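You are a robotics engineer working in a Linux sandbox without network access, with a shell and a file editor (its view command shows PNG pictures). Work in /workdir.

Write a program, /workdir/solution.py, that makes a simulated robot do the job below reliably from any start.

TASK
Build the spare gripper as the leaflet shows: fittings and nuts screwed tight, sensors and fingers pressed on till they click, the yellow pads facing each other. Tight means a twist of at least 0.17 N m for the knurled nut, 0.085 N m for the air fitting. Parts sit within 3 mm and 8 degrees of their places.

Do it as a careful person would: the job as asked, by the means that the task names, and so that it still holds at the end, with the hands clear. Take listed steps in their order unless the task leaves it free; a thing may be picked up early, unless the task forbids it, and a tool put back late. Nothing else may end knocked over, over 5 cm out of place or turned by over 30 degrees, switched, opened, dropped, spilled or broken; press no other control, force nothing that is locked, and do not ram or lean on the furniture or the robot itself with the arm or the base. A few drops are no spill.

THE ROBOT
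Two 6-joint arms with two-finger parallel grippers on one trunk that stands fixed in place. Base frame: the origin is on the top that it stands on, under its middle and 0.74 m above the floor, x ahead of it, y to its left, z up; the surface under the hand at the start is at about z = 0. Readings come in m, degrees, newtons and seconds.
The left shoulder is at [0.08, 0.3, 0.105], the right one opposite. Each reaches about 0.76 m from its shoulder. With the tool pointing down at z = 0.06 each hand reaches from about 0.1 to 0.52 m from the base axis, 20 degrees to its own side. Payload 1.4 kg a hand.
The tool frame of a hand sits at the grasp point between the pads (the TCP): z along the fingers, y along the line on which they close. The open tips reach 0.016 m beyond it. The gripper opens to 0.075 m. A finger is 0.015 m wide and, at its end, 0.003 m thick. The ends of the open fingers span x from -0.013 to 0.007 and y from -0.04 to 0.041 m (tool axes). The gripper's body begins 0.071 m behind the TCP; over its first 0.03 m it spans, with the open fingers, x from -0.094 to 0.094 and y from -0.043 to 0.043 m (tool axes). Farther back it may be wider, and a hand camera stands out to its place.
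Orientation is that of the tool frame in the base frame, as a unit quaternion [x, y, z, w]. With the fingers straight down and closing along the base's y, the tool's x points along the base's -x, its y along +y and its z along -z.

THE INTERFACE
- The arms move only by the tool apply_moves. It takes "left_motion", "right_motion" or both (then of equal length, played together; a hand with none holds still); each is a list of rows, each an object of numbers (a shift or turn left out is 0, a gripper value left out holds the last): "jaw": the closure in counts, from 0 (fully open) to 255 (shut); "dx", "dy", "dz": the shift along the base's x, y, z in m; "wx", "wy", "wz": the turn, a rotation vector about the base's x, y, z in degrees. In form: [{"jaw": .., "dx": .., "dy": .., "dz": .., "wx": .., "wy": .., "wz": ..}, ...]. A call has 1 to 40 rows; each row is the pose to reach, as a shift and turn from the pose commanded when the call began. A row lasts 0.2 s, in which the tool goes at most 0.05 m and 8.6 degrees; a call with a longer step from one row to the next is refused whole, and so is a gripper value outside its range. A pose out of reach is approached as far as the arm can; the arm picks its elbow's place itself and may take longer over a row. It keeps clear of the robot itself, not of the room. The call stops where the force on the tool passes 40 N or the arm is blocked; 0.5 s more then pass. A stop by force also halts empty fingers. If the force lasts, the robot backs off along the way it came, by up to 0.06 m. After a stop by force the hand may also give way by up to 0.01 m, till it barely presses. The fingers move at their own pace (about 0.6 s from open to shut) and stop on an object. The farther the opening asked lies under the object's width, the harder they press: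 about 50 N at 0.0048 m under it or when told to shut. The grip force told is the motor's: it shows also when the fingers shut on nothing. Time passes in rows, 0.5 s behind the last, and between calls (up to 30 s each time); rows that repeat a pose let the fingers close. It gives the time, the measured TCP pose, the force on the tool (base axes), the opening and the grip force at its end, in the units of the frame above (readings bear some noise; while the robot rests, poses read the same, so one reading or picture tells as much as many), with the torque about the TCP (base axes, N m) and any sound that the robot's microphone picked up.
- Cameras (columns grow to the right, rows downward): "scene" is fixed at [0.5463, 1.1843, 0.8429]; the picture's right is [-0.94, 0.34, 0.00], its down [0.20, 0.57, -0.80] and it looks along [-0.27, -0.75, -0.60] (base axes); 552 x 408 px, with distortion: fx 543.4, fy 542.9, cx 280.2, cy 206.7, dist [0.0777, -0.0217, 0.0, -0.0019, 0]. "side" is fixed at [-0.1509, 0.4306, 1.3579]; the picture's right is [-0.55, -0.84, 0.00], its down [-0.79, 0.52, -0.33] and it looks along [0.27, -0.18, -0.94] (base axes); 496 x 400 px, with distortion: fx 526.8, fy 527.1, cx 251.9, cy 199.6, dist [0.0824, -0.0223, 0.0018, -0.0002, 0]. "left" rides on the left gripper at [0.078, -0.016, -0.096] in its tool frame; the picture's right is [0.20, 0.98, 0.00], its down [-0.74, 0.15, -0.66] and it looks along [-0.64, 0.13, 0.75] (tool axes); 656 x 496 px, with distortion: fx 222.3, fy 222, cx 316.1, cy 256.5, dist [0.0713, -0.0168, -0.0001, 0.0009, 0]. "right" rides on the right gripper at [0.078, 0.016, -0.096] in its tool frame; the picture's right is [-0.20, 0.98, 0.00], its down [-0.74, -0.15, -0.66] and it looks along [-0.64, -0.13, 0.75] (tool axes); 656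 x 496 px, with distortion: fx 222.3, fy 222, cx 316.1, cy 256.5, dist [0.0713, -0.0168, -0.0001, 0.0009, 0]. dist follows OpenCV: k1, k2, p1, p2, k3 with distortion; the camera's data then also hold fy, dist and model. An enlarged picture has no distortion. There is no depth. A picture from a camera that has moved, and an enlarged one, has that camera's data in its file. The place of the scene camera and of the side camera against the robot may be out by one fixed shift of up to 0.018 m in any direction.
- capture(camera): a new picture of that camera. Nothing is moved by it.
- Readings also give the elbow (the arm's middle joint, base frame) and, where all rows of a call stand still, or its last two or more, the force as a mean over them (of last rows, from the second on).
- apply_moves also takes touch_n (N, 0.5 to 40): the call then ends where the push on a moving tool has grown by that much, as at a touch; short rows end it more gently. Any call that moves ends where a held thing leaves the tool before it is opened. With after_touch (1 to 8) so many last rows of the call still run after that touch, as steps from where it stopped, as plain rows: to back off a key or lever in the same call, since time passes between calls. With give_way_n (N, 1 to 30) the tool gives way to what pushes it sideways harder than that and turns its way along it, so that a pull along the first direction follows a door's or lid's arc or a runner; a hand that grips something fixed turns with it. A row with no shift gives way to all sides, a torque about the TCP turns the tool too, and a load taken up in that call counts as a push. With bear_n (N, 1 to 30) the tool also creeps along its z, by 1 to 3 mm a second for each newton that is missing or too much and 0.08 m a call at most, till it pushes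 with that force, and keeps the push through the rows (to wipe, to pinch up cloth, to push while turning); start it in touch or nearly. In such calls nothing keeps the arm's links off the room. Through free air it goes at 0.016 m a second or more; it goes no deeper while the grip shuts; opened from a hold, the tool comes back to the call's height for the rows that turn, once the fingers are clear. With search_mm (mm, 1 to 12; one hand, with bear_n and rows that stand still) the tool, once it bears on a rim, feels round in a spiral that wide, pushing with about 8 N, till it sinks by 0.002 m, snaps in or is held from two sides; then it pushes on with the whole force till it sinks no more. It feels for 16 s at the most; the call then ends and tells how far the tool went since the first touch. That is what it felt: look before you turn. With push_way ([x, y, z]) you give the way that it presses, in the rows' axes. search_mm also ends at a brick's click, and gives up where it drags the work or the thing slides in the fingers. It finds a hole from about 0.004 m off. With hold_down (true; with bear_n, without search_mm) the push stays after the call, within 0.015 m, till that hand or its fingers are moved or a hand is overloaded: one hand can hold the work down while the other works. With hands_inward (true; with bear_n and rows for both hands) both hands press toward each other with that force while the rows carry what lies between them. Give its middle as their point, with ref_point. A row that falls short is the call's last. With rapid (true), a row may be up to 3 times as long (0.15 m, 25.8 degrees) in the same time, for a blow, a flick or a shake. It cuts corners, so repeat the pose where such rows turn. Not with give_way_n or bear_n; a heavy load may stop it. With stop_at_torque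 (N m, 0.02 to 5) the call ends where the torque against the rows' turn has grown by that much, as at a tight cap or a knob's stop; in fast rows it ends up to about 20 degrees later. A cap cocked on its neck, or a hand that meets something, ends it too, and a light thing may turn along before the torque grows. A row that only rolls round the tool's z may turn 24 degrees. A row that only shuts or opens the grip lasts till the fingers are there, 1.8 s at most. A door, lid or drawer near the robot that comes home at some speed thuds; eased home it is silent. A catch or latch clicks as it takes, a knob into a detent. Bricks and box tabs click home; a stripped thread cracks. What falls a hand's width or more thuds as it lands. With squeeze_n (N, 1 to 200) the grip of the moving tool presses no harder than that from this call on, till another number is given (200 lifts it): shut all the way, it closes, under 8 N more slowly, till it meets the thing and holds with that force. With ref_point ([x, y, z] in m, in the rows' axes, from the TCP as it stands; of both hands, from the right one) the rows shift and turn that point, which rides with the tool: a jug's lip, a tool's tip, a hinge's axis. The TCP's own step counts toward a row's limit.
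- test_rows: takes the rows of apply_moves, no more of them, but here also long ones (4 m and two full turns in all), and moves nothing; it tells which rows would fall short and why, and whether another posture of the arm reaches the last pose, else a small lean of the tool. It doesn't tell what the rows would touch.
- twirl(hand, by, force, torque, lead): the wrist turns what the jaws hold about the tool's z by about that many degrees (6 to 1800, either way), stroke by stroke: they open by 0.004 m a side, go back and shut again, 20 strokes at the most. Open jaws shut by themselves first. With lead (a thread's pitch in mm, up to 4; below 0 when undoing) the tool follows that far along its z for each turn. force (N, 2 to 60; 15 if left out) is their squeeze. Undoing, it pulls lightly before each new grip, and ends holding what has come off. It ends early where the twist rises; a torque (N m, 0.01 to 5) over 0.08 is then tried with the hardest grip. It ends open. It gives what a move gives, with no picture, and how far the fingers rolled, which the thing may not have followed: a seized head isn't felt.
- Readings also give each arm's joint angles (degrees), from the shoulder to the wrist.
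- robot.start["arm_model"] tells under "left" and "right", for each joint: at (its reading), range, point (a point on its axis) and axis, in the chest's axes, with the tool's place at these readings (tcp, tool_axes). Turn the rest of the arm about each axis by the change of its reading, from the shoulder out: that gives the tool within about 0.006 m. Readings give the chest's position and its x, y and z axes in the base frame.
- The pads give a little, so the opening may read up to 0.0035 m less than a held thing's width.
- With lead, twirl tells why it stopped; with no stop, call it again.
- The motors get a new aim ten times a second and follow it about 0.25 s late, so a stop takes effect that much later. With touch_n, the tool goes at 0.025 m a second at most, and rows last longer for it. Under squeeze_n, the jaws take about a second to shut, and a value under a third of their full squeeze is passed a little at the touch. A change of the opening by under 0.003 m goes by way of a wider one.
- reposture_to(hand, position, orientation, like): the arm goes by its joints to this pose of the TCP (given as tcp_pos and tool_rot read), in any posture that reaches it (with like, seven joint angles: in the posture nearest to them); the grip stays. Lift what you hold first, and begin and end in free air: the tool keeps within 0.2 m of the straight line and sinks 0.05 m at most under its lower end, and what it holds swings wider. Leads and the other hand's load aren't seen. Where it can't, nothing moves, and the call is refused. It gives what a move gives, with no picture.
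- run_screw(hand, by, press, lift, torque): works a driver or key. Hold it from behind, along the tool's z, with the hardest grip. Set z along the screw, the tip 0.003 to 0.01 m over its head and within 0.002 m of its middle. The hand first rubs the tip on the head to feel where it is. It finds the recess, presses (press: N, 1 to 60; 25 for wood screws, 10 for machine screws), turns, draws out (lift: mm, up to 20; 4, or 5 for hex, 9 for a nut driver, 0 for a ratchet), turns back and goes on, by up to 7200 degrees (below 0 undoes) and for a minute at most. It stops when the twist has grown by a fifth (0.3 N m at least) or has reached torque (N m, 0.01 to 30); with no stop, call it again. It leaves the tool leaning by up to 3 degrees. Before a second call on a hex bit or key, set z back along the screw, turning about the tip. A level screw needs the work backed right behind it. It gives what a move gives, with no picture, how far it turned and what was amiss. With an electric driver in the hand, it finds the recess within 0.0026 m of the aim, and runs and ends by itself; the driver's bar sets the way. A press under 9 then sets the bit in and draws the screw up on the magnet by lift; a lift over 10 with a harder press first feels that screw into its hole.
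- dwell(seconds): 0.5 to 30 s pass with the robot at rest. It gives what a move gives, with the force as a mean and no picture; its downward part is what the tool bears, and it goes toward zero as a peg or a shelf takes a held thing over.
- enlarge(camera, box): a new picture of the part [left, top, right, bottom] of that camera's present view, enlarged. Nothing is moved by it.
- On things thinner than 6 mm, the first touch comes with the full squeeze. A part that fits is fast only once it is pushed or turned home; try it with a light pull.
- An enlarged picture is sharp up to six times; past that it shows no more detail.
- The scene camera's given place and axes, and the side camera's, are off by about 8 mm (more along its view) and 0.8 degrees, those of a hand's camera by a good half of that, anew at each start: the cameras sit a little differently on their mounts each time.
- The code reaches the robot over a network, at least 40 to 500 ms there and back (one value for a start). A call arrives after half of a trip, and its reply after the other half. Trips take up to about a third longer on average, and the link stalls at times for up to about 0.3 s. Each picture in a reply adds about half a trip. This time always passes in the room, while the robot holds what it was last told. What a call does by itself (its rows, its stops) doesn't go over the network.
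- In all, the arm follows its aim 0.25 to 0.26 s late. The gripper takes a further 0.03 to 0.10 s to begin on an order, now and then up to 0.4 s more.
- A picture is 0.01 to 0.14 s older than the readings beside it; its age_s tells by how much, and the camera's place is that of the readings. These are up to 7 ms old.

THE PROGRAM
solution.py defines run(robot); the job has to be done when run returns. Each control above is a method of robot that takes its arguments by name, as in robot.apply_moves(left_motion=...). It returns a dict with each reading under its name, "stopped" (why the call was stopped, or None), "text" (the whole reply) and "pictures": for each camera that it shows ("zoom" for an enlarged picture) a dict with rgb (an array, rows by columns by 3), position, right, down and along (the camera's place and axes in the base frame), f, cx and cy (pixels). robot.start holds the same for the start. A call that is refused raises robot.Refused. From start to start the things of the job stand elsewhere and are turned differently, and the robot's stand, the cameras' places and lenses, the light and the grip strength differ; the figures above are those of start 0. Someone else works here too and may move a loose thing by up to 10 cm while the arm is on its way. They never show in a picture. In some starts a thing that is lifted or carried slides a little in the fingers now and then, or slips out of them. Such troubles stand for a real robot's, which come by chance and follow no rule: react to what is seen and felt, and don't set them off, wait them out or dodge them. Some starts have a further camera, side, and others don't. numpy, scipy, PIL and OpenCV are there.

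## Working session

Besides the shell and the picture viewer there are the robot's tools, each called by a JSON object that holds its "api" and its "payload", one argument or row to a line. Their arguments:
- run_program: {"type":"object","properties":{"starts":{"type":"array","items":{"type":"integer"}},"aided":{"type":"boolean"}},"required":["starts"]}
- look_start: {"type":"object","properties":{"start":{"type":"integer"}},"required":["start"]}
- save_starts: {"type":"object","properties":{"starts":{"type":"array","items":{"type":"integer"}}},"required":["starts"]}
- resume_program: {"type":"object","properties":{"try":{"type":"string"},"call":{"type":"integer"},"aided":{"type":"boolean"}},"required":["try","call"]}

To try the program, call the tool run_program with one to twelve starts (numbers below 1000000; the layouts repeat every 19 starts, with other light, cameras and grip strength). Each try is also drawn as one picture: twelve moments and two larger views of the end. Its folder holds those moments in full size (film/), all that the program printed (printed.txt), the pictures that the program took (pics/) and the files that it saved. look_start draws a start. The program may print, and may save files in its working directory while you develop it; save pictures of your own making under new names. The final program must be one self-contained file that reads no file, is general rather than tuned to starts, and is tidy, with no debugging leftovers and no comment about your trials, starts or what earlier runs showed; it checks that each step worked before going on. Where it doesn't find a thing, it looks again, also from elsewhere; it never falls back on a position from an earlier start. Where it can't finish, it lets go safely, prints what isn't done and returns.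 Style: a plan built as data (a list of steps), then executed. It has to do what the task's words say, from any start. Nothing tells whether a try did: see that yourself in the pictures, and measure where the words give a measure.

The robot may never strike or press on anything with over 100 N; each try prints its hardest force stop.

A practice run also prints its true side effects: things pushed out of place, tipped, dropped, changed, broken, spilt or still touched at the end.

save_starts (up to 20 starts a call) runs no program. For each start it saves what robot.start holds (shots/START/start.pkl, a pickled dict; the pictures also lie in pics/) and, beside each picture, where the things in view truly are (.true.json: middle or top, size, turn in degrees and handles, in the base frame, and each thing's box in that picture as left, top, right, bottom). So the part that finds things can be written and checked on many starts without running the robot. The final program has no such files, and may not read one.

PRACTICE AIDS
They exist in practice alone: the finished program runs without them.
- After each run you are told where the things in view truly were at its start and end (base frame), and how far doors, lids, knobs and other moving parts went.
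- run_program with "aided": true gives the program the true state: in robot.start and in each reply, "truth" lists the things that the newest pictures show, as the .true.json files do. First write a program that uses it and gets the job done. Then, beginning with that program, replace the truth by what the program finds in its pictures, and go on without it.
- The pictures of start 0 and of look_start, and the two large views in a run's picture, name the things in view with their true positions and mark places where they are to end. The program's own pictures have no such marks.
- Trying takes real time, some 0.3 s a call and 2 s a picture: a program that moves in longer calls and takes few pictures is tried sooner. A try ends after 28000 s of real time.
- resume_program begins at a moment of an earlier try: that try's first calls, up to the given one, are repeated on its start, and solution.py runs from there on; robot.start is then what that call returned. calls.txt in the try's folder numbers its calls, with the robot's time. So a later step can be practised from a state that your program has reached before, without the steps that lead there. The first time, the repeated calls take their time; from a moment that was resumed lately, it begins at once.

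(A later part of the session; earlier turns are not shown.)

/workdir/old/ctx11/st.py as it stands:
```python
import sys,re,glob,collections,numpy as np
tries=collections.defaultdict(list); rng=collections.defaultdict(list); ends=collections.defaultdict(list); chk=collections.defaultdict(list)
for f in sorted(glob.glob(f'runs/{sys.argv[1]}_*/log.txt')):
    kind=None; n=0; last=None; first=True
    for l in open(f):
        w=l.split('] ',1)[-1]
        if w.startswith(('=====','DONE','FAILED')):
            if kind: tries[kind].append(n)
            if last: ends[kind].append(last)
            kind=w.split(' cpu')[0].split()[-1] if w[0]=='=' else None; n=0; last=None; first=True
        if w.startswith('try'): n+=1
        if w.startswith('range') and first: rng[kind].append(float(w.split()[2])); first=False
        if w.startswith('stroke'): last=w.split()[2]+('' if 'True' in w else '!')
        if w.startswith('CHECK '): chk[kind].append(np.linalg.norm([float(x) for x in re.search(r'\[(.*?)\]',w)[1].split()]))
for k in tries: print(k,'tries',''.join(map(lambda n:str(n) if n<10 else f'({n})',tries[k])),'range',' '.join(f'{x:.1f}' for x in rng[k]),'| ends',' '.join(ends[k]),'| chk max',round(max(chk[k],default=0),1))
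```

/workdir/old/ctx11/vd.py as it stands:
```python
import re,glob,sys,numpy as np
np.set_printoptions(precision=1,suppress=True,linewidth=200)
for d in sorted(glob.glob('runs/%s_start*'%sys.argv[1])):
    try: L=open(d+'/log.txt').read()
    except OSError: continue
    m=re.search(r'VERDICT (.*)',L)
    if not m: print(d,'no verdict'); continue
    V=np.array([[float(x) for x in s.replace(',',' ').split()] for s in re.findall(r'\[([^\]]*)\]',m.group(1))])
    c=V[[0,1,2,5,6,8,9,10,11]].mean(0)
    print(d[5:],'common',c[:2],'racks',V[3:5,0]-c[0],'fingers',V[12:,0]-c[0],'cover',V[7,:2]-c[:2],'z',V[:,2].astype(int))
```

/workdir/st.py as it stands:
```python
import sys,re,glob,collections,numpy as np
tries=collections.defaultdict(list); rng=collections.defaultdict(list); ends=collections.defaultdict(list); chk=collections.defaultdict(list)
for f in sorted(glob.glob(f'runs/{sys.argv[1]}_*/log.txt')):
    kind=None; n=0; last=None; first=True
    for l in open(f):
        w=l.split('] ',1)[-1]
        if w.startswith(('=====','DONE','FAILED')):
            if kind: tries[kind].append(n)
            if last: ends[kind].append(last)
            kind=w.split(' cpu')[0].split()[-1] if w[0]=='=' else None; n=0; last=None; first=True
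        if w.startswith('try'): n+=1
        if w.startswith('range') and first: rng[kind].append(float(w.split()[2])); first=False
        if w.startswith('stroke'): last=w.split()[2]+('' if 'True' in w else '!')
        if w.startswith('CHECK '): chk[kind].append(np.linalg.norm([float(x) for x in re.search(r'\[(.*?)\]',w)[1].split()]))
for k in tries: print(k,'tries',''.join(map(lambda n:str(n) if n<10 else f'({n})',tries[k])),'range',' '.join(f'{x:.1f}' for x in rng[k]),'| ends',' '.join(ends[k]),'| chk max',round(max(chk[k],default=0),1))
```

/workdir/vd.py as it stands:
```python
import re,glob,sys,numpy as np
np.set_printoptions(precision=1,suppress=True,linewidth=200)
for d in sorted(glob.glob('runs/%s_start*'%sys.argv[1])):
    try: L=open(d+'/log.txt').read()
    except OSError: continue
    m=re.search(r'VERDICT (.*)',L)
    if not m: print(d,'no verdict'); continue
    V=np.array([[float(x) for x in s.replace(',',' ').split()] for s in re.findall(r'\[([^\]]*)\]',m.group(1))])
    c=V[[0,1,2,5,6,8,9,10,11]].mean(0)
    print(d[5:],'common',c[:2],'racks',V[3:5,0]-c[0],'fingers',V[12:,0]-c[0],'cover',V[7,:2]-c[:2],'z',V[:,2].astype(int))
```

{"api": "run_program", "payload": {
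  "starts": [133,134,135,136,137,138,141,146,148,149,150,151],
  "aided": true
}}

```text
start 133: the program ran to its end; ended at 1253 s after 891 calls; force stops 0; side effects: none; picture: runs/030_start133/film.png
truly, at the start (base frame, m): gripper housing middle [0.363, 0.182, 0.03], turned -91.0 degrees; pinion middle [0.295, 0.058, 0.013], turned 160.0 degrees; gripper cover middle [0.439, 0.409, 0.016], turned -98.0 degrees; toothed jaw middle [0.187, 0.452, 0.018], turned -20.0 degrees; dowel pin middle [0.23, -0.189, 0.014], turned 55.0 degrees; toothed jaw middle [0.483, 0.263, 0.018], turned -89.0 degrees; dowel pin middle [0.2, -0.091, 0.014], turned 20.0 degrees; gripper finger middle [0.429, 0.571, 0.034], turned -34.0 degrees; knurled nut middle [0.298, -0.066, 0.009], turned 117.0 degrees; air fitting middle [0.251, 0.104, 0.018], turned -146.0 degrees; jaw sensor middle [0.501, 0.181, 0.024], turned 33.0 degrees; gripper finger middle [0.34, 0.368, 0.034], turned 63.0 degrees; knurled nut middle [0.226, 0.21, 0.009], turned 99.0 degrees; air fitting middle [0.526, -0.066, 0.018], turned 160.0 degrees; jaw sensor middle [0.386, 0.047, 0.024], turned 122.0 degrees; cover rest middle [0.439, 0.409, 0.006], turned -98.0 degrees
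truly, at the end (base frame, m): gripper housing middle [0.363, 0.181, 0.03], turned -92.0 degrees; pinion middle [0.366, 0.181, 0.039], turned 112.0 degrees; gripper cover middle [0.367, 0.181, 0.042], turned 88.0 degrees; toothed jaw middle [0.349, 0.192, 0.044], turned -92.0 degrees; dowel pin middle [0.386, 0.251, 0.04], turned 8.0 degrees; toothed jaw middle [0.383, 0.171, 0.044], turned 88.0 degrees; dowel pin middle [0.345, 0.11, 0.04], turned 47.0 degrees; gripper finger middle [0.373, 0.147, 0.082], turned 88.0 degrees; knurled nut middle [0.377, 0.109, 0.055], turned 144.0 degrees; air fitting middle [0.311, 0.158, 0.048], turned -149.0 degrees; jaw sensor middle [0.419, 0.204, 0.044], turned -59.0 degrees; gripper finger middle [0.359, 0.216, 0.082], turned -93.0 degrees; knurled nut middle [0.354, 0.252, 0.055], turned 179.0 degrees; air fitting middle [0.313, 0.208, 0.048], turned -134.0 degrees; jaw sensor middle [0.417, 0.154, 0.044], turned 149.0 degrees; cover rest middle [0.439, 0.409, 0.006], turned -98.0 degrees
done

start 134: the program ran to its end; ended at 1479 s after 1300 calls; force stops 0; side effects: none; picture: runs/030_start134/film.png
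truly, at the start (base frame, m): gripper housing middle [0.39, 0.03, 0.03], turned -179.0 degrees; pinion middle [0.513, -0.206, 0.013], turned 94.0 degrees; gripper cover middle [0.483, 0.229, 0.016], turned -82.0 degrees; toothed jaw middle [0.436, 0.379, 0.018], turned -129.0 degrees; dowel pin middle [0.478, -0.073, 0.014], turned -164.0 degrees; toothed jaw middle [0.3, 0.21, 0.018], turned -108.0 degrees; dowel pin middle [0.315, -0.268, 0.014], turned -79.0 degrees; gripper finger middle [0.203, 0.01, 0.034], turned 5.0 degrees; knurled nut middle [0.324, -0.379, 0.009], turned -79.0 degrees; air fitting middle [0.277, -0.325, 0.018], turned -46.0 degrees; jaw sensor middle [0.401, -0.073, 0.024], turned 116.0 degrees; gripper finger middle [0.231, 0.224, 0.034], turned -139.0 degrees; knurled nut middle [0.261, -0.086, 0.009], turned 161.0 degrees; air fitting middle [0.243, -0.238, 0.018], turned 84.0 degrees; jaw sensor middle [0.382, -0.156, 0.024], turned -24.0 degrees; pin holder middle [0.403, -0.27, 0.013], turned -90.0 degrees
truly, at the end (base frame, m): gripper housing middle [0.407, 0.023, 0.03], turned 167.0 degrees; pinion middle [0.407, 0.021, 0.039], turned 7.0 degrees; gripper cover middle [0.406, 0.02, 0.042], turned -13.0 degrees; toothed jaw middle [0.393, 0.006, 0.044], turned -12.0 degrees; dowel pin middle [0.472, -0.012, 0.04], turned -11.0 degrees; toothed jaw middle [0.42, 0.036, 0.044], turned 167.0 degrees; dowel pin middle [0.341, 0.054, 0.04], turned -120.0 degrees; gripper finger middle [0.203, 0.01, 0.034], turned 5.0 degrees; knurled nut middle [0.479, 0.019, 0.058], turned 79.0 degrees; air fitting middle [0.394, 0.079, 0.048], turned 17.0 degrees; jaw sensor middle [0.401, -0.073, 0.024], turned 116.0 degrees; gripper finger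 middle [0.231, 0.224, 0.034], turned -139.0 degrees; knurled nut middle [0.335, 0.023, 0.055], turned -148.0 degrees; air fitting middle [0.443, 0.068, 0.048], turned -156.0 degrees; jaw sensor middle [0.382, -0.156, 0.024], turned -24.0 degrees; gripper leaflet middle [0.651, -0.017, 0.133], turned -89.0 degrees
second knurled nut: there is no room to turn the second knurled nut
second knurled nut: the left hand doesn't get to its place
second knurled nut: there is no clear way for the left arm
second knurled nut: there is no clear way for the left arm
second knurled nut: there is no clear way for the left arm
second knurled nut: there is no clear way for the left arm
second knurled nut: there is no clear way for the left arm
second knurled nut: there is no clear way for the left arm
second knurled nut: there is no clear way for the left arm
second knurled nut: there is no clear way for the left arm
second knurled nut: there is no clear way for the left arm
second knurled nut: there is no clear way for the left arm
failed second knurled nut the second knurled nut went wrong too often

start 135: the program ran to its end; ended at 819 s after 527 calls; force stops 6, the hardest at 43 N; side effects: gr holder is still touched; picture: runs/030_start135/film.png
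truly, at the start (base frame, m): gripper housing middle [0.276, 0.004, 0.03], turned 73.0 degrees; pinion middle [0.405, -0.069, 0.013], turned 113.0 degrees; gripper cover middle [0.405, 0.227, 0.016], turned -85.0 degrees; toothed jaw middle [0.197, 0.245, 0.018], turned 4.0 degrees; dowel pin middle [0.174, -0.221, 0.014], turned -32.0 degrees; toothed jaw middle [0.457, 0.39, 0.018], turned 141.0 degrees; dowel pin middle [0.363, -0.371, 0.014], turned 20.0 degrees; gripper finger middle [0.239, 0.156, 0.034], turned 162.0 degrees; knurled nut middle [0.307, -0.135, 0.009], turned 35.0 degrees; air fitting middle [0.304, -0.191, 0.018], turned 103.0 degrees; jaw sensor middle [0.263, -0.267, 0.024], turned -92.0 degrees; gripper finger middle [0.304, 0.294, 0.034], turned -160.0 degrees; knurled nut middle [0.587, -0.25, 0.009], turned -50.0 degrees; air fitting middle [0.195, -0.32, 0.018], turned 110.0 degrees; jaw sensor middle [0.311, -0.308, 0.024], turned -47.0 degrees; pin holder middle [0.4, -0.304, 0.013], turned -110.0 degrees
truly, at the end (base frame, m): gripper housing middle [0.278, 0.004, 0.03], turned 74.0 degrees; pinion middle [0.275, 0.005, 0.039], turned 158.0 degrees; gripper cover middle [0.405, 0.227, 0.016], turned -85.0 degrees; toothed jaw middle [0.263, 0.027, 0.044], turned -105.0 degrees; dowel pin middle [0.312, 0.069, 0.04], turned 148.0 degrees; toothed jaw middle [0.289, -0.009, 0.044], turned 74.0 degrees; dowel pin middle [0.381, -0.374, 0.005], turned 74.0 degrees; gripper finger middle [0.239, 0.156, 0.034], turned 162.0 degrees; knurled nut middle [0.307, -0.135, 0.009], turned 35.0 degrees; air fitting middle [0.334, 0.014, 0.048], turned -176.0 degrees; jaw sensor middle [0.263, -0.267, 0.024], turned -92.0 degrees; gripper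 finger middle [0.304, 0.294, 0.034], turned -160.0 degrees; knurled nut middle [0.587, -0.25, 0.009], turned -50.0 degrees; air fitting middle [0.32, -0.034, 0.048], turned -131.0 degrees; jaw sensor middle [0.311, -0.308, 0.024], turned -47.0 degrees; pin holder middle [0.403, -0.305, 0.013], turned -109.0 degrees
second dowel pin: the dowel isn't where it was
second dowel pin: the right hand doesn't get to its place
second dowel pin: the right hand doesn't get to its place
second dowel pin: the right hand doesn't get to its place
second dowel pin: the right hand doesn't get to its place
second dowel pin: the right hand doesn't get to its place
second dowel pin: the right hand doesn't get to its place
second dowel pin: the right hand doesn't get to its place
second dowel pin: the right hand doesn't get to its place
second dowel pin: the right hand doesn't get to its place
second dowel pin: the right hand doesn't get to its place
second dowel pin: the right hand doesn't get to its place
failed second dowel pin the second dowel pin went wrong too often

start 136: the program ran to its end; ended at 1239 s after 862 calls; force stops 0; side effects: none; picture: runs/030_start136/film.png
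truly, at the start (base frame, m): gripper housing middle [0.336, -0.096, 0.03], turned -95.0 degrees; pinion middle [0.397, 0.062, 0.013], turned 70.0 degrees; gripper cover middle [0.375, 0.179, 0.016], turned -109.0 degrees; toothed jaw middle [0.216, 0.017, 0.018], turned -67.0 degrees; dowel pin middle [0.475, -0.073, 0.014], turned -149.0 degrees; toothed jaw middle [0.462, 0.337, 0.018], turned 178.0 degrees; dowel pin middle [0.421, -0.395, 0.014], turned 22.0 degrees; gripper finger middle [0.091, 0.105, 0.034], turned -115.0 degrees; knurled nut middle [0.073, -0.125, 0.009], turned -49.0 degrees; air fitting middle [0.193, -0.081, 0.018], turned 42.0 degrees; jaw sensor middle [0.454, -0.157, 0.024], turned -93.0 degrees; gripper finger middle [0.211, 0.328, 0.034], turned 54.0 degrees; knurled nut middle [0.22, -0.181, 0.009], turned 113.0 degrees; air fitting middle [0.452, -0.198, 0.018], turned 162.0 degrees; jaw sensor middle [0.165, -0.158, 0.024], turned -130.0 degrees; pin holder middle [0.353, -0.27, 0.013], turned -90.0 degrees
truly, at the end (base frame, m): gripper housing middle [0.336, -0.095, 0.03], turned -96.0 degrees; pinion middle [0.338, -0.095, 0.039], turned -143.0 degrees; gripper cover middle [0.338, -0.094, 0.042], turned -96.0 degrees; toothed jaw middle [0.323, -0.083, 0.044], turned -96.0 degrees; dowel pin middle [0.364, -0.027, 0.04], turned 144.0 degrees; toothed jaw middle [0.355, -0.106, 0.044], turned 84.0 degrees; dowel pin middle [0.313, -0.164, 0.04], turned 47.0 degrees; gripper finger middle [0.335, -0.059, 0.082], turned -97.0 degrees; knurled nut middle [0.332, -0.023, 0.055], turned 58.0 degrees; air fitting middle [0.282, -0.114, 0.048], turned 42.0 degrees; jaw sensor middle [0.393, -0.076, 0.044], turned -130.0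 degrees; gripper finger middle [0.343, -0.129, 0.082], turned 84.0 degrees; knurled nut middle [0.345, -0.167, 0.055], turned 140.0 degrees; air fitting middle [0.288, -0.064, 0.048], turned -64.0 degrees; jaw sensor middle [0.388, -0.125, 0.044], turned -137.0 degrees; heat sink middle [0.233, 0.458, 0.027], turned -86.0 degrees
done

start 137: the program ran to its end; ended at 1142 s after 849 calls; force stops 0; side effects: none; picture: runs/030_start137/film.png
truly, at the start (base frame, m): gripper housing middle [0.294, -0.209, 0.03], turned 169.0 degrees; pinion middle [0.349, -0.095, 0.013], turned 176.0 degrees; gripper cover middle [0.33, 0.067, 0.016], turned -93.0 degrees; toothed jaw middle [0.19, -0.01, 0.018], turned -123.0 degrees; dowel pin middle [0.38, -0.325, 0.014], turned 123.0 degrees; toothed jaw middle [0.235, 0.182, 0.018], turned 32.0 degrees; gripper finger middle [0.094, -0.064, 0.034], turned -51.0 degrees; knurled nut middle [0.387, -0.367, 0.009], turned -61.0 degrees; air fitting middle [0.169, -0.385, 0.018], turned 62.0 degrees; jaw sensor middle [0.105, -0.465, 0.024], turned -45.0 degrees; gripper finger middle [0.32, 0.194, 0.034], turned -127.0 degrees; knurled nut middle [0.151, -0.267, 0.009], turned -161.0 degrees; air fitting middle [0.144, -0.19, 0.018], turned -47.0 degrees; jaw sensor middle [0.217, -0.386, 0.024], turned -74.0 degrees; orange load plug middle [0.348, 0.309, 0.028], turned 0.0 degrees; yellow load plug middle [0.348, 0.347, 0.028], turned 0.0 degrees
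truly, at the end (base frame, m): gripper housing middle [0.292, -0.208, 0.03], turned 173.0 degrees; pinion middle [0.292, -0.211, 0.039], turned 137.0 degrees; gripper cover middle [0.292, -0.21, 0.042], turned 173.0 degrees; toothed jaw middle [0.303, -0.195, 0.044], turned 173.0 degrees; dowel pin middle [0.36, -0.238, 0.04], turned 176.0 degrees; toothed jaw middle [0.279, -0.226, 0.044], turned -7.0 degrees; dowel pin middle [0.223, -0.184, 0.04], turned 144.0 degrees; gripper finger middle [0.326, -0.207, 0.082], turned 172.0 degrees; knurled nut middle [0.219, -0.216, 0.055], turned 55.0 degrees; air fitting middle [0.274, -0.154, 0.048], turned -139.0 degrees; jaw sensor middle [0.26, -0.259, 0.044], turned 66.0 degrees; gripper finger middle [0.256, -0.214, 0.082], turned -7.0 degrees; knurled nut middle [0.364, -0.206, 0.055], turned -129.0 degrees; air fitting middle [0.323, -0.16, 0.048], turned -160.0 degrees; jaw sensor middle [0.31, -0.266, 0.044], turned -7.0 degrees; heat sink middle [0.183, 0.308, 0.027], turned -86.0 degrees
second toothed jaw: the right hand doesn't get to its place
second toothed jaw: the right hand doesn't get to its place
second knurled nut: there is no clear way for the right arm
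done

start 138: the program ran to its end; ended at 1590 s after 988 calls; force stops 0; side effects: none; picture: runs/030_start138/film.png
truly, at the start (base frame, m): gripper housing middle [0.381, 0.201, 0.03], turned 72.0 degrees; pinion middle [0.288, 0.37, 0.013], turned 158.0 degrees; gripper cover middle [0.457, 0.414, 0.016], turned -91.0 degrees; toothed jaw middle [0.212, 0.048, 0.018], turned 106.0 degrees; dowel pin middle [0.397, 0.018, 0.014], turned 152.0 degrees; toothed jaw middle [0.288, 0.445, 0.018], turned -133.0 degrees; dowel pin middle [0.489, -0.106, 0.014], turned 110.0 degrees; gripper finger middle [0.176, 0.326, 0.034], turned 69.0 degrees; knurled nut middle [0.342, -0.207, 0.009], turned 6.0 degrees; air fitting middle [0.26, -0.123, 0.018], turned -3.0 degrees; jaw sensor middle [0.453, 0.068, 0.024], turned 50.0 degrees; gripper finger middle [0.455, 0.551, 0.034], turned 121.0 degrees; knurled nut middle [0.336, 0.003, 0.009], turned 110.0 degrees; air fitting middle [0.3, -0.201, 0.018], turned -138.0 degrees; jaw sensor middle [0.323, -0.115, 0.024], turned -119.0 degrees; cover rest middle [0.457, 0.414, 0.006], turned -91.0 degrees
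truly, at the end (base frame, m): gripper housing middle [0.379, 0.203, 0.03], turned 73.0 degrees; pinion middle [0.376, 0.204, 0.039], turned -145.0 degrees; gripper cover middle [0.375, 0.203, 0.042], turned -107.0 degrees; toothed jaw middle [0.363, 0.22, 0.044], turned -107.0 degrees; dowel pin middle [0.414, 0.267, 0.04], turned -106.0 degrees; toothed jaw middle [0.39, 0.189, 0.044], turned 73.0 degrees; dowel pin middle [0.338, 0.141, 0.04], turned -177.0 degrees; gripper finger middle [0.379, 0.24, 0.082], turned -107.0 degrees; knurled nut middle [0.369, 0.132, 0.055], turned 41.0 degrees; air fitting middle [0.435, 0.212, 0.048], turned 4.0 degrees; jaw sensor middle [0.334, 0.243, 0.044], turned 153.0 degrees; gripper finger middle [0.373, 0.169, 0.082], turned 73.0 degrees; knurled nut middle [0.383, 0.276, 0.055], turned 161.0 degrees; air fitting middle [0.421, 0.164, 0.048], turned -70.0 degrees; jaw sensor middle [0.319, 0.195, 0.044], turned 28.0 degrees; cover rest middle [0.457, 0.414, 0.006], turned -91.0 degrees
done

start 141: the program ran to its end; ended at 1927 s after 1372 calls; force stops 0; side effects: none; picture: runs/030_start141/film.png
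truly, at the start (base frame, m): gripper housing middle [0.177, -0.008, 0.03], turned 19.0 degrees; pinion middle [0.018, 0.08, 0.013], turned 46.0 degrees; gripper cover middle [0.37, 0.163, 0.016], turned -88.0 degrees; toothed jaw middle [0.339, -0.072, 0.018], turned -26.0 degrees; dowel pin middle [0.36, -0.38, 0.014], turned 11.0 degrees; toothed jaw middle [0.225, 0.324, 0.018], turned 79.0 degrees; dowel pin middle [0.34, -0.449, 0.014], turned 164.0 degrees; gripper finger middle [0.386, 0.312, 0.034], turned 69.0 degrees; knurled nut middle [0.214, -0.384, 0.009], turned 1.0 degrees; air fitting middle [0.369, -0.184, 0.018], turned -14.0 degrees; jaw sensor middle [0.393, -0.243, 0.024], turned 12.0 degrees; gripper finger middle [0.207, 0.23, 0.034], turned 97.0 degrees; knurled nut middle [0.235, -0.455, 0.009], turned -41.0 degrees; air fitting middle [0.071, -0.127, 0.018], turned -128.0 degrees; jaw sensor middle [0.323, -0.139, 0.024], turned -165.0 degrees; pin holder middle [0.303, -0.32, 0.013], turned -90.0 degrees
truly, at the end (base frame, m): gripper housing middle [0.178, -0.009, 0.03], turned 21.0 degrees; pinion middle [0.177, -0.007, 0.039], turned -120.0 degrees; gripper cover middle [0.177, -0.006, 0.042], turned -159.0 degrees; toothed jaw middle [0.173, -0.027, 0.044], turned 21.0 degrees; dowel pin middle [0.104, -0.016, 0.04], turned 48.0 degrees; toothed jaw middle [0.179, 0.013, 0.044], turned -159.0 degrees; dowel pin middle [0.25, 0.002, 0.04], turned -115.0 degrees; gripper finger middle [0.147, -0.027, 0.082], turned 22.0 degrees; knurled nut middle [0.115, -0.046, 0.055], turned -149.0 degrees; air fitting middle [0.219, -0.048, 0.048], turned 13.0 degrees; jaw sensor middle [0.135, 0.033, 0.044], turned 64.0 degrees; gripper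 finger middle [0.205, 0.013, 0.082], turned -159.0 degrees; knurled nut middle [0.238, 0.032, 0.055], turned 47.0 degrees; air fitting middle [0.173, -0.066, 0.048], turned -49.0 degrees; jaw sensor middle [0.181, 0.051, 0.044], turned 155.0 degrees; heat sink middle [0.183, 0.408, 0.027], turned -86.0 degrees
pinion: there is no clear way for the right arm
pinion: there is no clear way for the left arm
second knurled nut: there is no room to turn the second knurled nut
done

start 146: the program ran to its end; ended at 1762 s after 1317 calls; force stops 0; side effects: none; picture: runs/030_start146/film.png
truly, at the start (base frame, m): gripper housing middle [0.264, 0.083, 0.03], turned -39.0 degrees; pinion middle [0.443, 0.097, 0.013], turned -124.0 degrees; gripper cover middle [0.433, 0.34, 0.016], turned -61.0 degrees; toothed jaw middle [0.315, 0.447, 0.018], turned -59.0 degrees; dowel pin middle [0.207, -0.255, 0.014], turned -11.0 degrees; toothed jaw middle [0.303, 0.342, 0.018], turned -135.0 degrees; dowel pin middle [0.255, -0.236, 0.014], turned -41.0 degrees; gripper finger middle [0.539, 0.423, 0.034], turned -178.0 degrees; knurled nut middle [0.253, -0.34, 0.009], turned 8.0 degrees; air fitting middle [0.513, 0.119, 0.018], turned 16.0 degrees; jaw sensor middle [0.506, 0.024, 0.024], turned -82.0 degrees; gripper finger middle [0.453, 0.21, 0.034], turned -143.0 degrees; knurled nut middle [0.471, -0.322, 0.009], turned -6.0 degrees; air fitting middle [0.27, -0.109, 0.018], turned 152.0 degrees; jaw sensor middle [0.435, -0.077, 0.024], turned 64.0 degrees; cover rest middle [0.433, 0.34, 0.006], turned -61.0 degrees
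truly, at the end (base frame, m): gripper housing middle [0.263, 0.088, 0.03], turned -40.0 degrees; pinion middle [0.265, 0.09, 0.039], turned -178.0 degrees; gripper cover middle [0.264, 0.091, 0.042], turned -40.0 degrees; toothed jaw middle [0.245, 0.084, 0.044], turned -40.0 degrees; dowel pin middle [0.222, 0.149, 0.04], turned -22.0 degrees; toothed jaw middle [0.283, 0.098, 0.044], turned 140.0 degrees; dowel pin middle [0.307, 0.031, 0.04], turned 54.0 degrees; gripper finger middle [0.539, 0.423, 0.034], turned -178.0 degrees; knurled nut middle [0.201, 0.125, 0.055], turned 21.0 degrees; air fitting middle [0.211, 0.064, 0.048], turned -108.0 degrees; jaw sensor middle [0.279, 0.146, 0.044], turned 29.0 degrees; gripper finger middle [0.232, 0.107, 0.082], turned -40.0 degrees; knurled nut middle [0.328, 0.055, 0.055], turned 127.0 degrees; air fitting middle [0.249, 0.032, 0.048], turned -172.0 degrees; jaw sensor middle [0.317, 0.114, 0.044], turned -96.0 degrees; cover rest middle [0.433, 0.34, 0.006], turned -61.0 degrees
failed second finger the finger can't be found

start 148: the program ran to its end; ended at 1376 s after 1094 calls; force stops 0; side effects: none; picture: runs/030_start148/film.png
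truly, at the start (base frame, m): gripper housing middle [0.358, 0.004, 0.03], turned 64.0 degrees; pinion middle [0.508, -0.122, 0.013], turned 48.0 degrees; gripper cover middle [0.414, 0.239, 0.016], turned -116.0 degrees; toothed jaw middle [0.282, 0.34, 0.018], turned 121.0 degrees; dowel pin middle [0.227, -0.242, 0.014], turned 10.0 degrees; toothed jaw middle [0.299, -0.143, 0.018], turned 11.0 degrees; dowel pin middle [0.491, -0.068, 0.014], turned 74.0 degrees; gripper finger middle [0.195, 0.279, 0.034], turned 126.0 degrees; knurled nut middle [0.535, -0.3, 0.009], turned 175.0 degrees; air fitting middle [0.209, -0.092, 0.018], turned 160.0 degrees; jaw sensor middle [0.187, -0.17, 0.024], turned -138.0 degrees; gripper finger middle [0.224, 0.152, 0.034], turned -137.0 degrees; knurled nut middle [0.285, -0.397, 0.009], turned 32.0 degrees; air fitting middle [0.362, -0.367, 0.018], turned 134.0 degrees; jaw sensor middle [0.506, -0.199, 0.024], turned -59.0 degrees; pin holder middle [0.403, -0.27, 0.013], turned -90.0 degrees
truly, at the end (base frame, m): gripper housing middle [0.37, -0.001, 0.03], turned 56.0 degrees; pinion middle [0.368, 0.0, 0.039], turned 30.0 degrees; gripper cover middle [0.368, 0.001, 0.042], turned 56.0 degrees; toothed jaw middle [0.359, 0.017, 0.044], turned -124.0 degrees; dowel pin middle [0.313, -0.049, 0.04], turned 69.0 degrees; toothed jaw middle [0.377, -0.018, 0.044], turned 56.0 degrees; dowel pin middle [0.423, 0.049, 0.04], turned 85.0 degrees; gripper finger middle [0.381, 0.033, 0.082], turned -124.0 degrees; knurled nut middle [0.34, -0.067, 0.055], turned 43.0 degrees; air fitting middle [0.427, -0.01, 0.048], turned -120.0 degrees; jaw sensor middle [0.339, 0.05, 0.044], turned 8.0 degrees; gripper finger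 middle [0.355, -0.033, 0.082], turned 56.0 degrees; knurled nut middle [0.396, 0.067, 0.055], turned 138.0 degrees; air fitting middle [0.399, -0.051, 0.048], turned -75.0 degrees; jaw sensor middle [0.311, 0.008, 0.044], turned -170.0 degrees; heat sink middle [0.283, 0.458, 0.027], turned -86.0 degrees
first air fitting: the left hand doesn't get to its place
first air fitting: the left hand doesn't get to its place
done

start 149: the program ran to its end; ended at 1329 s after 1059 calls; force stops 0; side effects: none; picture: runs/030_start149/film.png
truly, at the start (base frame, m): gripper housing middle [0.332, 0.068, 0.03], turned -91.0 degrees; pinion middle [0.548, -0.272, 0.013], turned 22.0 degrees; gripper cover middle [0.371, 0.346, 0.016], turned -80.0 degrees; toothed jaw middle [0.227, 0.364, 0.018], turned -24.0 degrees; dowel pin middle [0.439, 0.173, 0.014], turned 156.0 degrees; toothed jaw middle [0.458, 0.329, 0.018], turned 74.0 degrees; dowel pin middle [0.475, -0.033, 0.014], turned 62.0 degrees; gripper finger middle [0.156, 0.427, 0.034], turned 24.0 degrees; knurled nut middle [0.215, 0.066, 0.009], turned -110.0 degrees; air fitting middle [0.179, -0.168, 0.018], turned -14.0 degrees; jaw sensor middle [0.156, 0.086, 0.024], turned 164.0 degrees; gripper finger middle [0.175, 0.182, 0.034], turned 170.0 degrees; knurled nut middle [0.305, -0.195, 0.009], turned -124.0 degrees; air fitting middle [0.388, -0.053, 0.018], turned -93.0 degrees; jaw sensor middle [0.363, -0.288, 0.024], turned -109.0 degrees; cover rest middle [0.371, 0.346, 0.006], turned -80.0 degrees
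truly, at the end (base frame, m): gripper housing middle [0.33, 0.071, 0.03], turned -90.0 degrees; pinion middle [0.332, 0.071, 0.039], turned 111.0 degrees; gripper cover middle [0.331, 0.072, 0.042], turned -90.0 degrees; toothed jaw middle [0.315, 0.082, 0.044], turned -90.0 degrees; dowel pin middle [0.314, 0.0, 0.04], turned 110.0 degrees; toothed jaw middle [0.349, 0.06, 0.044], turned 90.0 degrees; dowel pin middle [0.35, 0.142, 0.04], turned 90.0 degrees; gripper finger middle [0.324, 0.106, 0.082], turned -91.0 degrees; knurled nut middle [0.346, 0.0, 0.055], turned -83.0 degrees; air fitting middle [0.278, 0.046, 0.048], turned 60.0 degrees; jaw sensor middle [0.384, 0.046, 0.044], turned 178.0 degrees; gripper finger middle [0.34, 0.036, 0.082], turned 90.0 degrees; knurled nut middle [0.319, 0.142, 0.055], turned -58.0 degrees; air fitting middle [0.278, 0.096, 0.048], turned -162.0 degrees; jaw sensor middle [0.384, 0.096, 0.044], turned -63.0 degrees; cover rest middle [0.371, 0.346, 0.006], turned -80.0 degrees
first toothed jaw: the rack has left the fingers
second dowel pin: the left hand doesn't get to its place
done

start 150: the program ran to its end; ended at 1653 s after 979 calls; force stops 0; side effects: none; picture: runs/030_start150/film.png
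truly, at the start (base frame, m): gripper housing middle [0.243, 0.215, 0.03], turned 93.0 degrees; pinion middle [0.302, -0.009, 0.013], turned 154.0 degrees; gripper cover middle [0.368, 0.345, 0.016], turned -90.0 degrees; toothed jaw middle [0.223, 0.102, 0.018], turned -3.0 degrees; dowel pin middle [0.176, 0.04, 0.014], turned -103.0 degrees; toothed jaw middle [0.197, 0.379, 0.018], turned 180.0 degrees; dowel pin middle [0.341, -0.005, 0.014], turned 61.0 degrees; gripper finger middle [0.203, 0.509, 0.034], turned 67.0 degrees; knurled nut middle [0.498, -0.13, 0.009], turned -159.0 degrees; air fitting middle [0.448, -0.151, 0.018], turned -155.0 degrees; jaw sensor middle [0.22, -0.072, 0.024], turned 4.0 degrees; gripper finger middle [0.151, 0.411, 0.01], turned -6.0 degrees; knurled nut middle [0.349, 0.072, 0.009], turned -101.0 degrees; air fitting middle [0.409, 0.076, 0.018], turned 95.0 degrees; jaw sensor middle [0.183, -0.201, 0.024], turned 145.0 degrees; cover rest middle [0.368, 0.345, 0.006], turned -90.0 degrees
truly, at the end (base frame, m): gripper housing middle [0.241, 0.218, 0.03], turned 94.0 degrees; pinion middle [0.239, 0.218, 0.039], turned 143.0 degrees; gripper cover middle [0.238, 0.219, 0.042], turned 94.0 degrees; toothed jaw middle [0.257, 0.209, 0.044], turned 94.0 degrees; dowel pin middle [0.226, 0.146, 0.04], turned -142.0 degrees; toothed jaw middle [0.221, 0.227, 0.044], turned -86.0 degrees; dowel pin middle [0.251, 0.291, 0.04], turned 110.0 degrees; gripper finger middle [0.249, 0.184, 0.082], turned 95.0 degrees; knurled nut middle [0.258, 0.148, 0.055], turned 103.0 degrees; air fitting middle [0.295, 0.197, 0.048], turned -139.0 degrees; jaw sensor middle [0.185, 0.239, 0.044], turned 54.0 degrees; gripper finger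 middle [0.228, 0.252, 0.082], turned -85.0 degrees; knurled nut middle [0.22, 0.288, 0.055], turned -31.0 degrees; air fitting middle [0.291, 0.247, 0.048], turned 176.0 degrees; jaw sensor middle [0.189, 0.189, 0.044], turned 60.0 degrees; cover rest middle [0.368, 0.345, 0.006], turned -90.0 degrees
done

start 151: the program ran to its end; ended at 1505 s after 1068 calls; force stops 0; side effects: none; picture: runs/030_start151/film.png
truly, at the start (base frame, m): gripper housing middle [0.367, 0.09, 0.03], turned -179.0 degrees; pinion middle [0.484, -0.121, 0.013], turned 1.0 degrees; gripper cover middle [0.467, 0.35, 0.016], turned -80.0 degrees; toothed jaw middle [0.365, 0.328, 0.018], turned 76.0 degrees; dowel pin middle [0.345, -0.201, 0.014], turned 32.0 degrees; toothed jaw middle [0.265, 0.346, 0.018], turned 170.0 degrees; dowel pin middle [0.519, -0.074, 0.014], turned -158.0 degrees; gripper finger middle [0.208, 0.203, 0.034], turned -88.0 degrees; knurled nut middle [0.352, -0.316, 0.009], turned 180.0 degrees; air fitting middle [0.319, -0.246, 0.018], turned 85.0 degrees; jaw sensor middle [0.306, -0.105, 0.024], turned -134.0 degrees; gripper finger middle [0.203, 0.453, 0.034], turned -83.0 degrees; knurled nut middle [0.367, -0.042, 0.009], turned -92.0 degrees; air fitting middle [0.32, -0.16, 0.018], turned 27.0 degrees; jaw sensor middle [0.142, 0.042, 0.024], turned -46.0 degrees; cover rest middle [0.467, 0.35, 0.006], turned -80.0 degrees
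truly, at the end (base frame, m): gripper housing middle [0.365, 0.097, 0.03], turned -180.0 degrees; pinion middle [0.364, 0.095, 0.039], turned -29.0 degrees; gripper cover middle [0.364, 0.095, 0.042], turned 0.0 degrees; toothed jaw middle [0.355, 0.077, 0.044], turned 0.0 degrees; dowel pin middle [0.436, 0.077, 0.04], turned 78.0 degrees; toothed jaw middle [0.374, 0.112, 0.044], turned -180.0 degrees; dowel pin middle [0.293, 0.113, 0.04], turned -128.0 degrees; gripper finger middle [0.33, 0.087, 0.082], turned 0.0 degrees; knurled nut middle [0.436, 0.109, 0.055], turned -70.0 degrees; air fitting middle [0.339, 0.148, 0.048], turned 153.0 degrees; jaw sensor middle [0.34, 0.042, 0.044], turned 165.0 degrees; gripper finger middle [0.398, 0.102, 0.082], turned 180.0 degrees; knurled nut middle [0.294, 0.08, 0.055], turned -138.0 degrees; air fitting middle [0.389, 0.149, 0.048], turned 110.0 degrees; jaw sensor middle [0.39, 0.043, 0.044], turned -62.0 degrees; heat sink middle [0.283, 0.558, 0.027], turned -86.0 degrees
done
```

```bash
cd /workdir && cat lg.sh; python3 vd.py 030; python3 st.py 030; awk '/===== second knurled/,0' runs/030_start134/log.txt | grep -v "housing \[" | cut -c1-200 | awk 'NR<22 || (NR>70 && NR<95)'
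```

```text
#!/bin/bash
# lg.sh RUN_startN [pattern]
grep -E "${2:-=====|try|IN |TRUE|stroke|press|FAILED|Trouble|Lost|Dropped|Error|route}" runs/$1/log.txt | sed -E 's/ +/ /g; s/\[ /[/g; s/ \]/]/g' | cut -c1-${3:-210}
030_start133 common [0.2 0.2] racks [-0.7 -0.9] fingers [ 0.1 -1.7] cover [-0.3  1.3] z [0 0 0 0 0 0 0 0 0 0 0 0 0 0]
runs/030_start134 no verdict
runs/030_start135 no verdict
030_start136 common [-0.2 -0. ] racks [-0.4 -0.8] fingers [-0.4 -1.8] cover [-1.  -0.6] z [0 0 0 0 0 0 0 0 0 0 0 0 0 0]
030_start137 common [0.  0.3] racks [0.7 0.7] fingers [ 1.5 -0.1] cover [-0.2 -0.8] z [0 0 0 0 0 0 0 0 0 0 0 0 0 0]
030_start138 common [0.  0.4] racks [-0.2  1.6] fingers [0.8 0.3] cover [-1.2  0.9] z [0 0 0 0 0 0 0 0 0 0 0 0 0 0]
030_start141 common [-0.4 -0.1] racks [-0.7 -0.8] fingers [ 0.1 -1.6] cover [0.5 0.8] z [0 0 0 0 0 0 0 0 0 0 0 0 0 0]
runs/030_start146 no verdict
030_start148 common [-0.3 -0.5] racks [ 0.1 -0.9] fingers [ 0.5 -0.5] cover [0.8 0.8] z [0 0 0 0 0 0 0 0 0 0 0 0 0 0]
030_start149 common [ 0.  -0.5] racks [-1.  1.] fingers [ 0.1 -0.1] cover [-1. -1.] z [0 0 0 0 0 0 0 0 0 0 0 0 0 0]
030_start150 common [ 0.2 -0.5] racks [-0.3  0.2] fingers [ 0.4 -0.5] cover [1.  0.9] z [0 0 0 0 0 0 0 0 0 0 0 0 0 0]
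030_start151 common [ 0.4 -0.2] racks [ 0.6 -0.4] fingers [ 1.7 -0.5] cover [ 0.6 -0.3] z [0 0 0 0 0 0 0 0 0 0 0 0 0 0]
fitting tries 112421111211111111211121 range -0.7 0.1 0.2 1.1 -0.7 -0.7 -0.6 0.3 -0.7 -0.8 -0.7 -1.4 -0.8 -1.0 -0.8 -1.3 0.4 0.9 -1.2 -1.5 -2.6 -0.8 0.1 0.9 | ends 1077 1076 1079 1073 1073 1071 1073 1075 1074 1081 1071 1074 1073 1073 1077 1073 1100 1075 1079 1076 1073 1073 1079 1074 | chk max 1.2
pinion tries 121111622112 range 0.8 -0.5 -0.0 0.4 0.7 -0.9 -0.1 0.2 0.3 -1.4 -0.0 -1.5 | ends  | chk max 0.4
jaw tries 112111111111211112111112 range  | ends  | chk max 1.9
pin tries 125140121121327112131122 range 1.0 -1.9 -1.0 -0.9 -0.9 -0.2 -0.3 0.3 0.3 -1.4 -2.1 -1.0 -0.3 -1.8 -1.7 -1.3 -0.1 -1.2 0.9 -1.2 -1.6 -0.8 0.1 | ends  | chk max 1.0
cover tries 12111311311 range  | ends  | chk max 0.9
nut tries 1592111169322112(14)36933 range 0.1 -2.7 -0.1 -0.5 -0.8 -1.2 0.3 -1.4 -0.3 -1.4 -1.3 -2.0 -1.3 -1.4 -1.6 -2.6 0.9 -0.2 -0.9 -0.7 -0.2 0.4 | ends 2177 2189 2188 1104! 2177 2183 2182 2188 2188 2177 2191 2179 2183 2191 2188 2186 2191 2194 2196 2180 2193 2178 | chk max 0.7
sensor tries 21111131111111311428 range 1.2 -1.4 -0.4 -2.0 -1.4 -0.6 0.7 -1.7 2.1 -0.3 0.9 -0.8 0.6 0.1 -0.6 -1.6 1.3 0.7 1.5 -1.1 | ends  | chk max 1.8
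finger tries 12111141211011121116 range  | ends  | chk max 1.2
[730 932s] ===== second knurled nut cpu 112
[730 932s] travel right 1 7.0 [ 325.96 -382.5    69.  ]
[732 938s] see nut [-1.57 -0.97 -2.48 -0.09  0.8   0.02] 0.7 0.67
[732 938s] route right 66.3 lean 0 [250. -90.   0.]
[735 941s] see nut [ 0.53 -0.49 -1.84 -0.08  0.78 -0.27] 0.73 0.52
[735 941s] at grasp [-0.26  0.52 -1.25  0.1   0.1  -0.45] true [0.3 4. ] yaw -79.0 tilt 0
[736 943s] gripped p [ 324.05 -383.24   25.06] lag [0.  0.  0.4] f [ 0.4 -0.2  1.1] tq [-0.01  0.02  0.03] w 22.8 g 53 
[739 945s] held 0.72 news [-1.03  0.08  2.41 -0.92 -0.02  0.  ] surprise 2.9 taken [ 0.27  0.16  0.32 -0.39 -0.    0.  ]
[739 945s] travel right 1 5.0 [250.44 -89.52  50.58]
[741 948s] held 0.73 news [-1.76 -0.31  3.23  0.94 -0.42 -0.  ] surprise 3.9 taken [ 0.09  0.08  0.35  0.53 -0.23  0.01]
[743 951s] set down [ 0.01 -0.25 -0.47 -0.01 -0.19 -0.05]
[747 955s] travel right 1 9.1 [ 225. -320.  165.]
[748 958s] travel left 3 4.1 [250.01 -90.25  69.  ]
[750 964s] see nut [ 0.4  -2.16 -2.88 -0.34  0.02 -0.23] 0.69 0.75
[750 964s] route left 41.3 lean 0 None
[753 967s] see nut [ 1.69 -1.23 -1.51 -0.12 -0.24 -0.29] 0.69 0.59
[756 969s] at grasp [ 0.81 -0.08  0.28 -0.04  0.14  0.2 ] true [-1.7  1.8] yaw -19.0 tilt 0
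[757 970s] gripped p [249.74 -91.65  23.72] lag [0.5 0.2 1.4] f [-0.3  0.5 -1.1] tq [0.   0.02 0.05] w 22.3 g 51 
[760 972s] held 0.71 news [-1.14  0.6   3.09 -0.56 -1.16 -0.  ] surprise 4.6 taken [ 0.85  0.14  0.32 -0.14 -0.77 -0.  ]
[760 972s] travel left 1 1.5 [461.43  42.39 106.04]
[762 978s] held 0.85 news [-0.9   0.39  3.07  0.81 -0.72 -0.  ] surprise 3.5 taken [ 1.16  0.12  0.29  0.36 -0.21  0.01]
[1089 1278s] stroke 15 764 [ 0.53 -0.38  4.13] [ 4.7 -1.   1.2] 0.0 False  TRUE [-0.1 -0.4  4. ] yaw -107 tilt 0 H [0.397, 0.028] 176.0
[1098 1286s] stroke 15 779 [ 0.66 -0.5   3.87] [-3.6  2.7  0.4] 0.07 False  TRUE [-0.1 -0.4  4. ] yaw -122 tilt 0 H [0.397, 0.028] 176.0
[1107 1294s] stroke 15 793 [1.02 0.21 3.78] [-5.8  1.9  0.1] 0.02 False  TRUE [-0.1 -0.4  4. ] yaw -136 tilt 0 H [0.397, 0.028] 176.0
[1115 1301s] stroke 15 808 [ 0.47 -0.96  3.48] [-4.8  1.1 -1. ] 0.05 False  TRUE [-0.1 -0.4  4. ] yaw -152 tilt 0 H [0.397, 0.028] 176.0
[1124 1310s] stroke 15 823 [ 0.52 -0.37  3.71] [-5.   2.   0.5] 0.04 False  TRUE [-0.1 -0.4  4. ] yaw -167 tilt 0 H [0.397, 0.028] 176.0
[1133 1317s] stroke 15 838 [0.75 0.61 4.38] [-5.4  2.4  0.9] 0.07 False  TRUE [-0.1 -0.4  4. ] yaw 179 tilt 0 H [0.397, 0.028] 176.0
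[1141 1325s] stroke 15 853 [ 0.31 -0.64  4.09] [-3.8  1.8  1.2] 0.0 False  TRUE [-0.1 -0.4  4. ] yaw 163 tilt 0 H [0.397, 0.028] 176.0
[1150 1333s] stroke 15 867 [0.85 0.83 4.25] [ 7.5 -2.7  3.1] 0.02 False  TRUE [-0.1 -0.4  4. ] yaw 149 tilt 0 H [0.397, 0.028] 176.0
[1157 1339s] stroke 20 887 [-0.26 -1.07  2.75] [-5.5  3.5 -0.1] 0.08 False  TRUE [-0.1 -0.4  4. ] yaw 129 tilt 0 H [0.397, 0.028] 176.0
[1166 1348s] stroke 15 902 [0.87 1.49 3.05] [-3.9  1.9  0.8] 0.08 False  TRUE [-0.1 -0.4  3. ] yaw 113 tilt 0 H [0.397, 0.028] 176.0
[1175 1356s] stroke 15 917 [ 1.11 -0.2   4.97] [-5.6  2.1 -1.1] 0.04 False  TRUE [ 0.9 -0.3  3. ] yaw 98 tilt 0 H [0.398, 0.028] 176.0
[1182 1362s] stroke 15 932 [1.03 0.19 3.07] [-6.   3.5 -0.1] 0.05 False  TRUE [ 0.9 -0.3  3. ] yaw 84 tilt 0 H [0.398, 0.028] 176.0
[1190 1369s] stroke 15 946 [ 0.13 -0.69  3.23] [ 3.2 -1.2  0.3] 0.05 False  TRUE [ 0.9 -0.3  3. ] yaw 69 tilt 0 H [0.398, 0.028] 176.0
[1197 1375s] stroke 15 961 [1.4  0.53 3.45] [-9.5  4.2  0.4] 0.08 False  TRUE [ 0.9 -0.3  3. ] yaw 55 tilt 0 H [0.398, 0.028] 176.0
[1205 1382s] stroke 15 976 [0.64 0.33 3.57] [ 1.8 -1.8  0.4] 0.05 False  TRUE [ 0.9 -0.3  3. ] yaw 40 tilt 0 H [0.398, 0.028] 176.0
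[1214 1391s] stroke 15 991 [-0.1  -0.39  3.23] [-2.8  1.4  0.4] 0.04 False  TRUE [0.8 0.7 3. ] yaw 26 tilt 0 H [0.398, 0.028] 176.0
[1222 1398s] stroke 15 1005 [0.3  0.9  4.03] [ 6.5 -3.8  1.7] 0.03 False  TRUE [0.8 0.7 3. ] yaw 12 tilt 0 H [0.398, 0.028] 176.0
[1227 1402s] TROUBLE there is no room to turn the second knurled nut in ['mount', 'screw']
[1231 1406s] travel left 1 18.7 [471.28  35.3  118.21]
[1242 1422s] STOP left left hand out of reach, approached as far as the arm can: row 1 (row 1: joint 6 at its end (1 is at the shoulder); short by 0.001 m and 5.0 degrees)
[1242 1422s] stroke 10 1009 [1.5  0.9  4.22] [ 7.1 -5.7  4.6] 0.14 False  TRUE [0.8 0.7 3. ] yaw 8 tilt 0 H [0.398, 0.028] 176.0
[1251 1430s] stroke 20 1029 [-1.07 -0.16  1.75] [ 0.4 -0.5  0.8] -0.01 False  TRUE [-0.  -0.7  3. ] yaw -11 tilt 0 H [0.399, 0.027] 175.0
[1258 1437s] stroke 15 1043 [-0.27 -2.31  4.19] [ 3.9 -2.7  3.3] 0.06 False  TRUE [-0.  -0.7  3. ] yaw -25 tilt 0 H [0.399, 0.027] 175.0
[1264 1442s] stroke 20 1062 [-1.68 -1.03  2.44] [-4.1  3.7  0. ] 0.05 False  TRUE [ 0.1 -0.9  3. ] yaw -43 tilt 0 H [0.4, 0.027] 174.0
```

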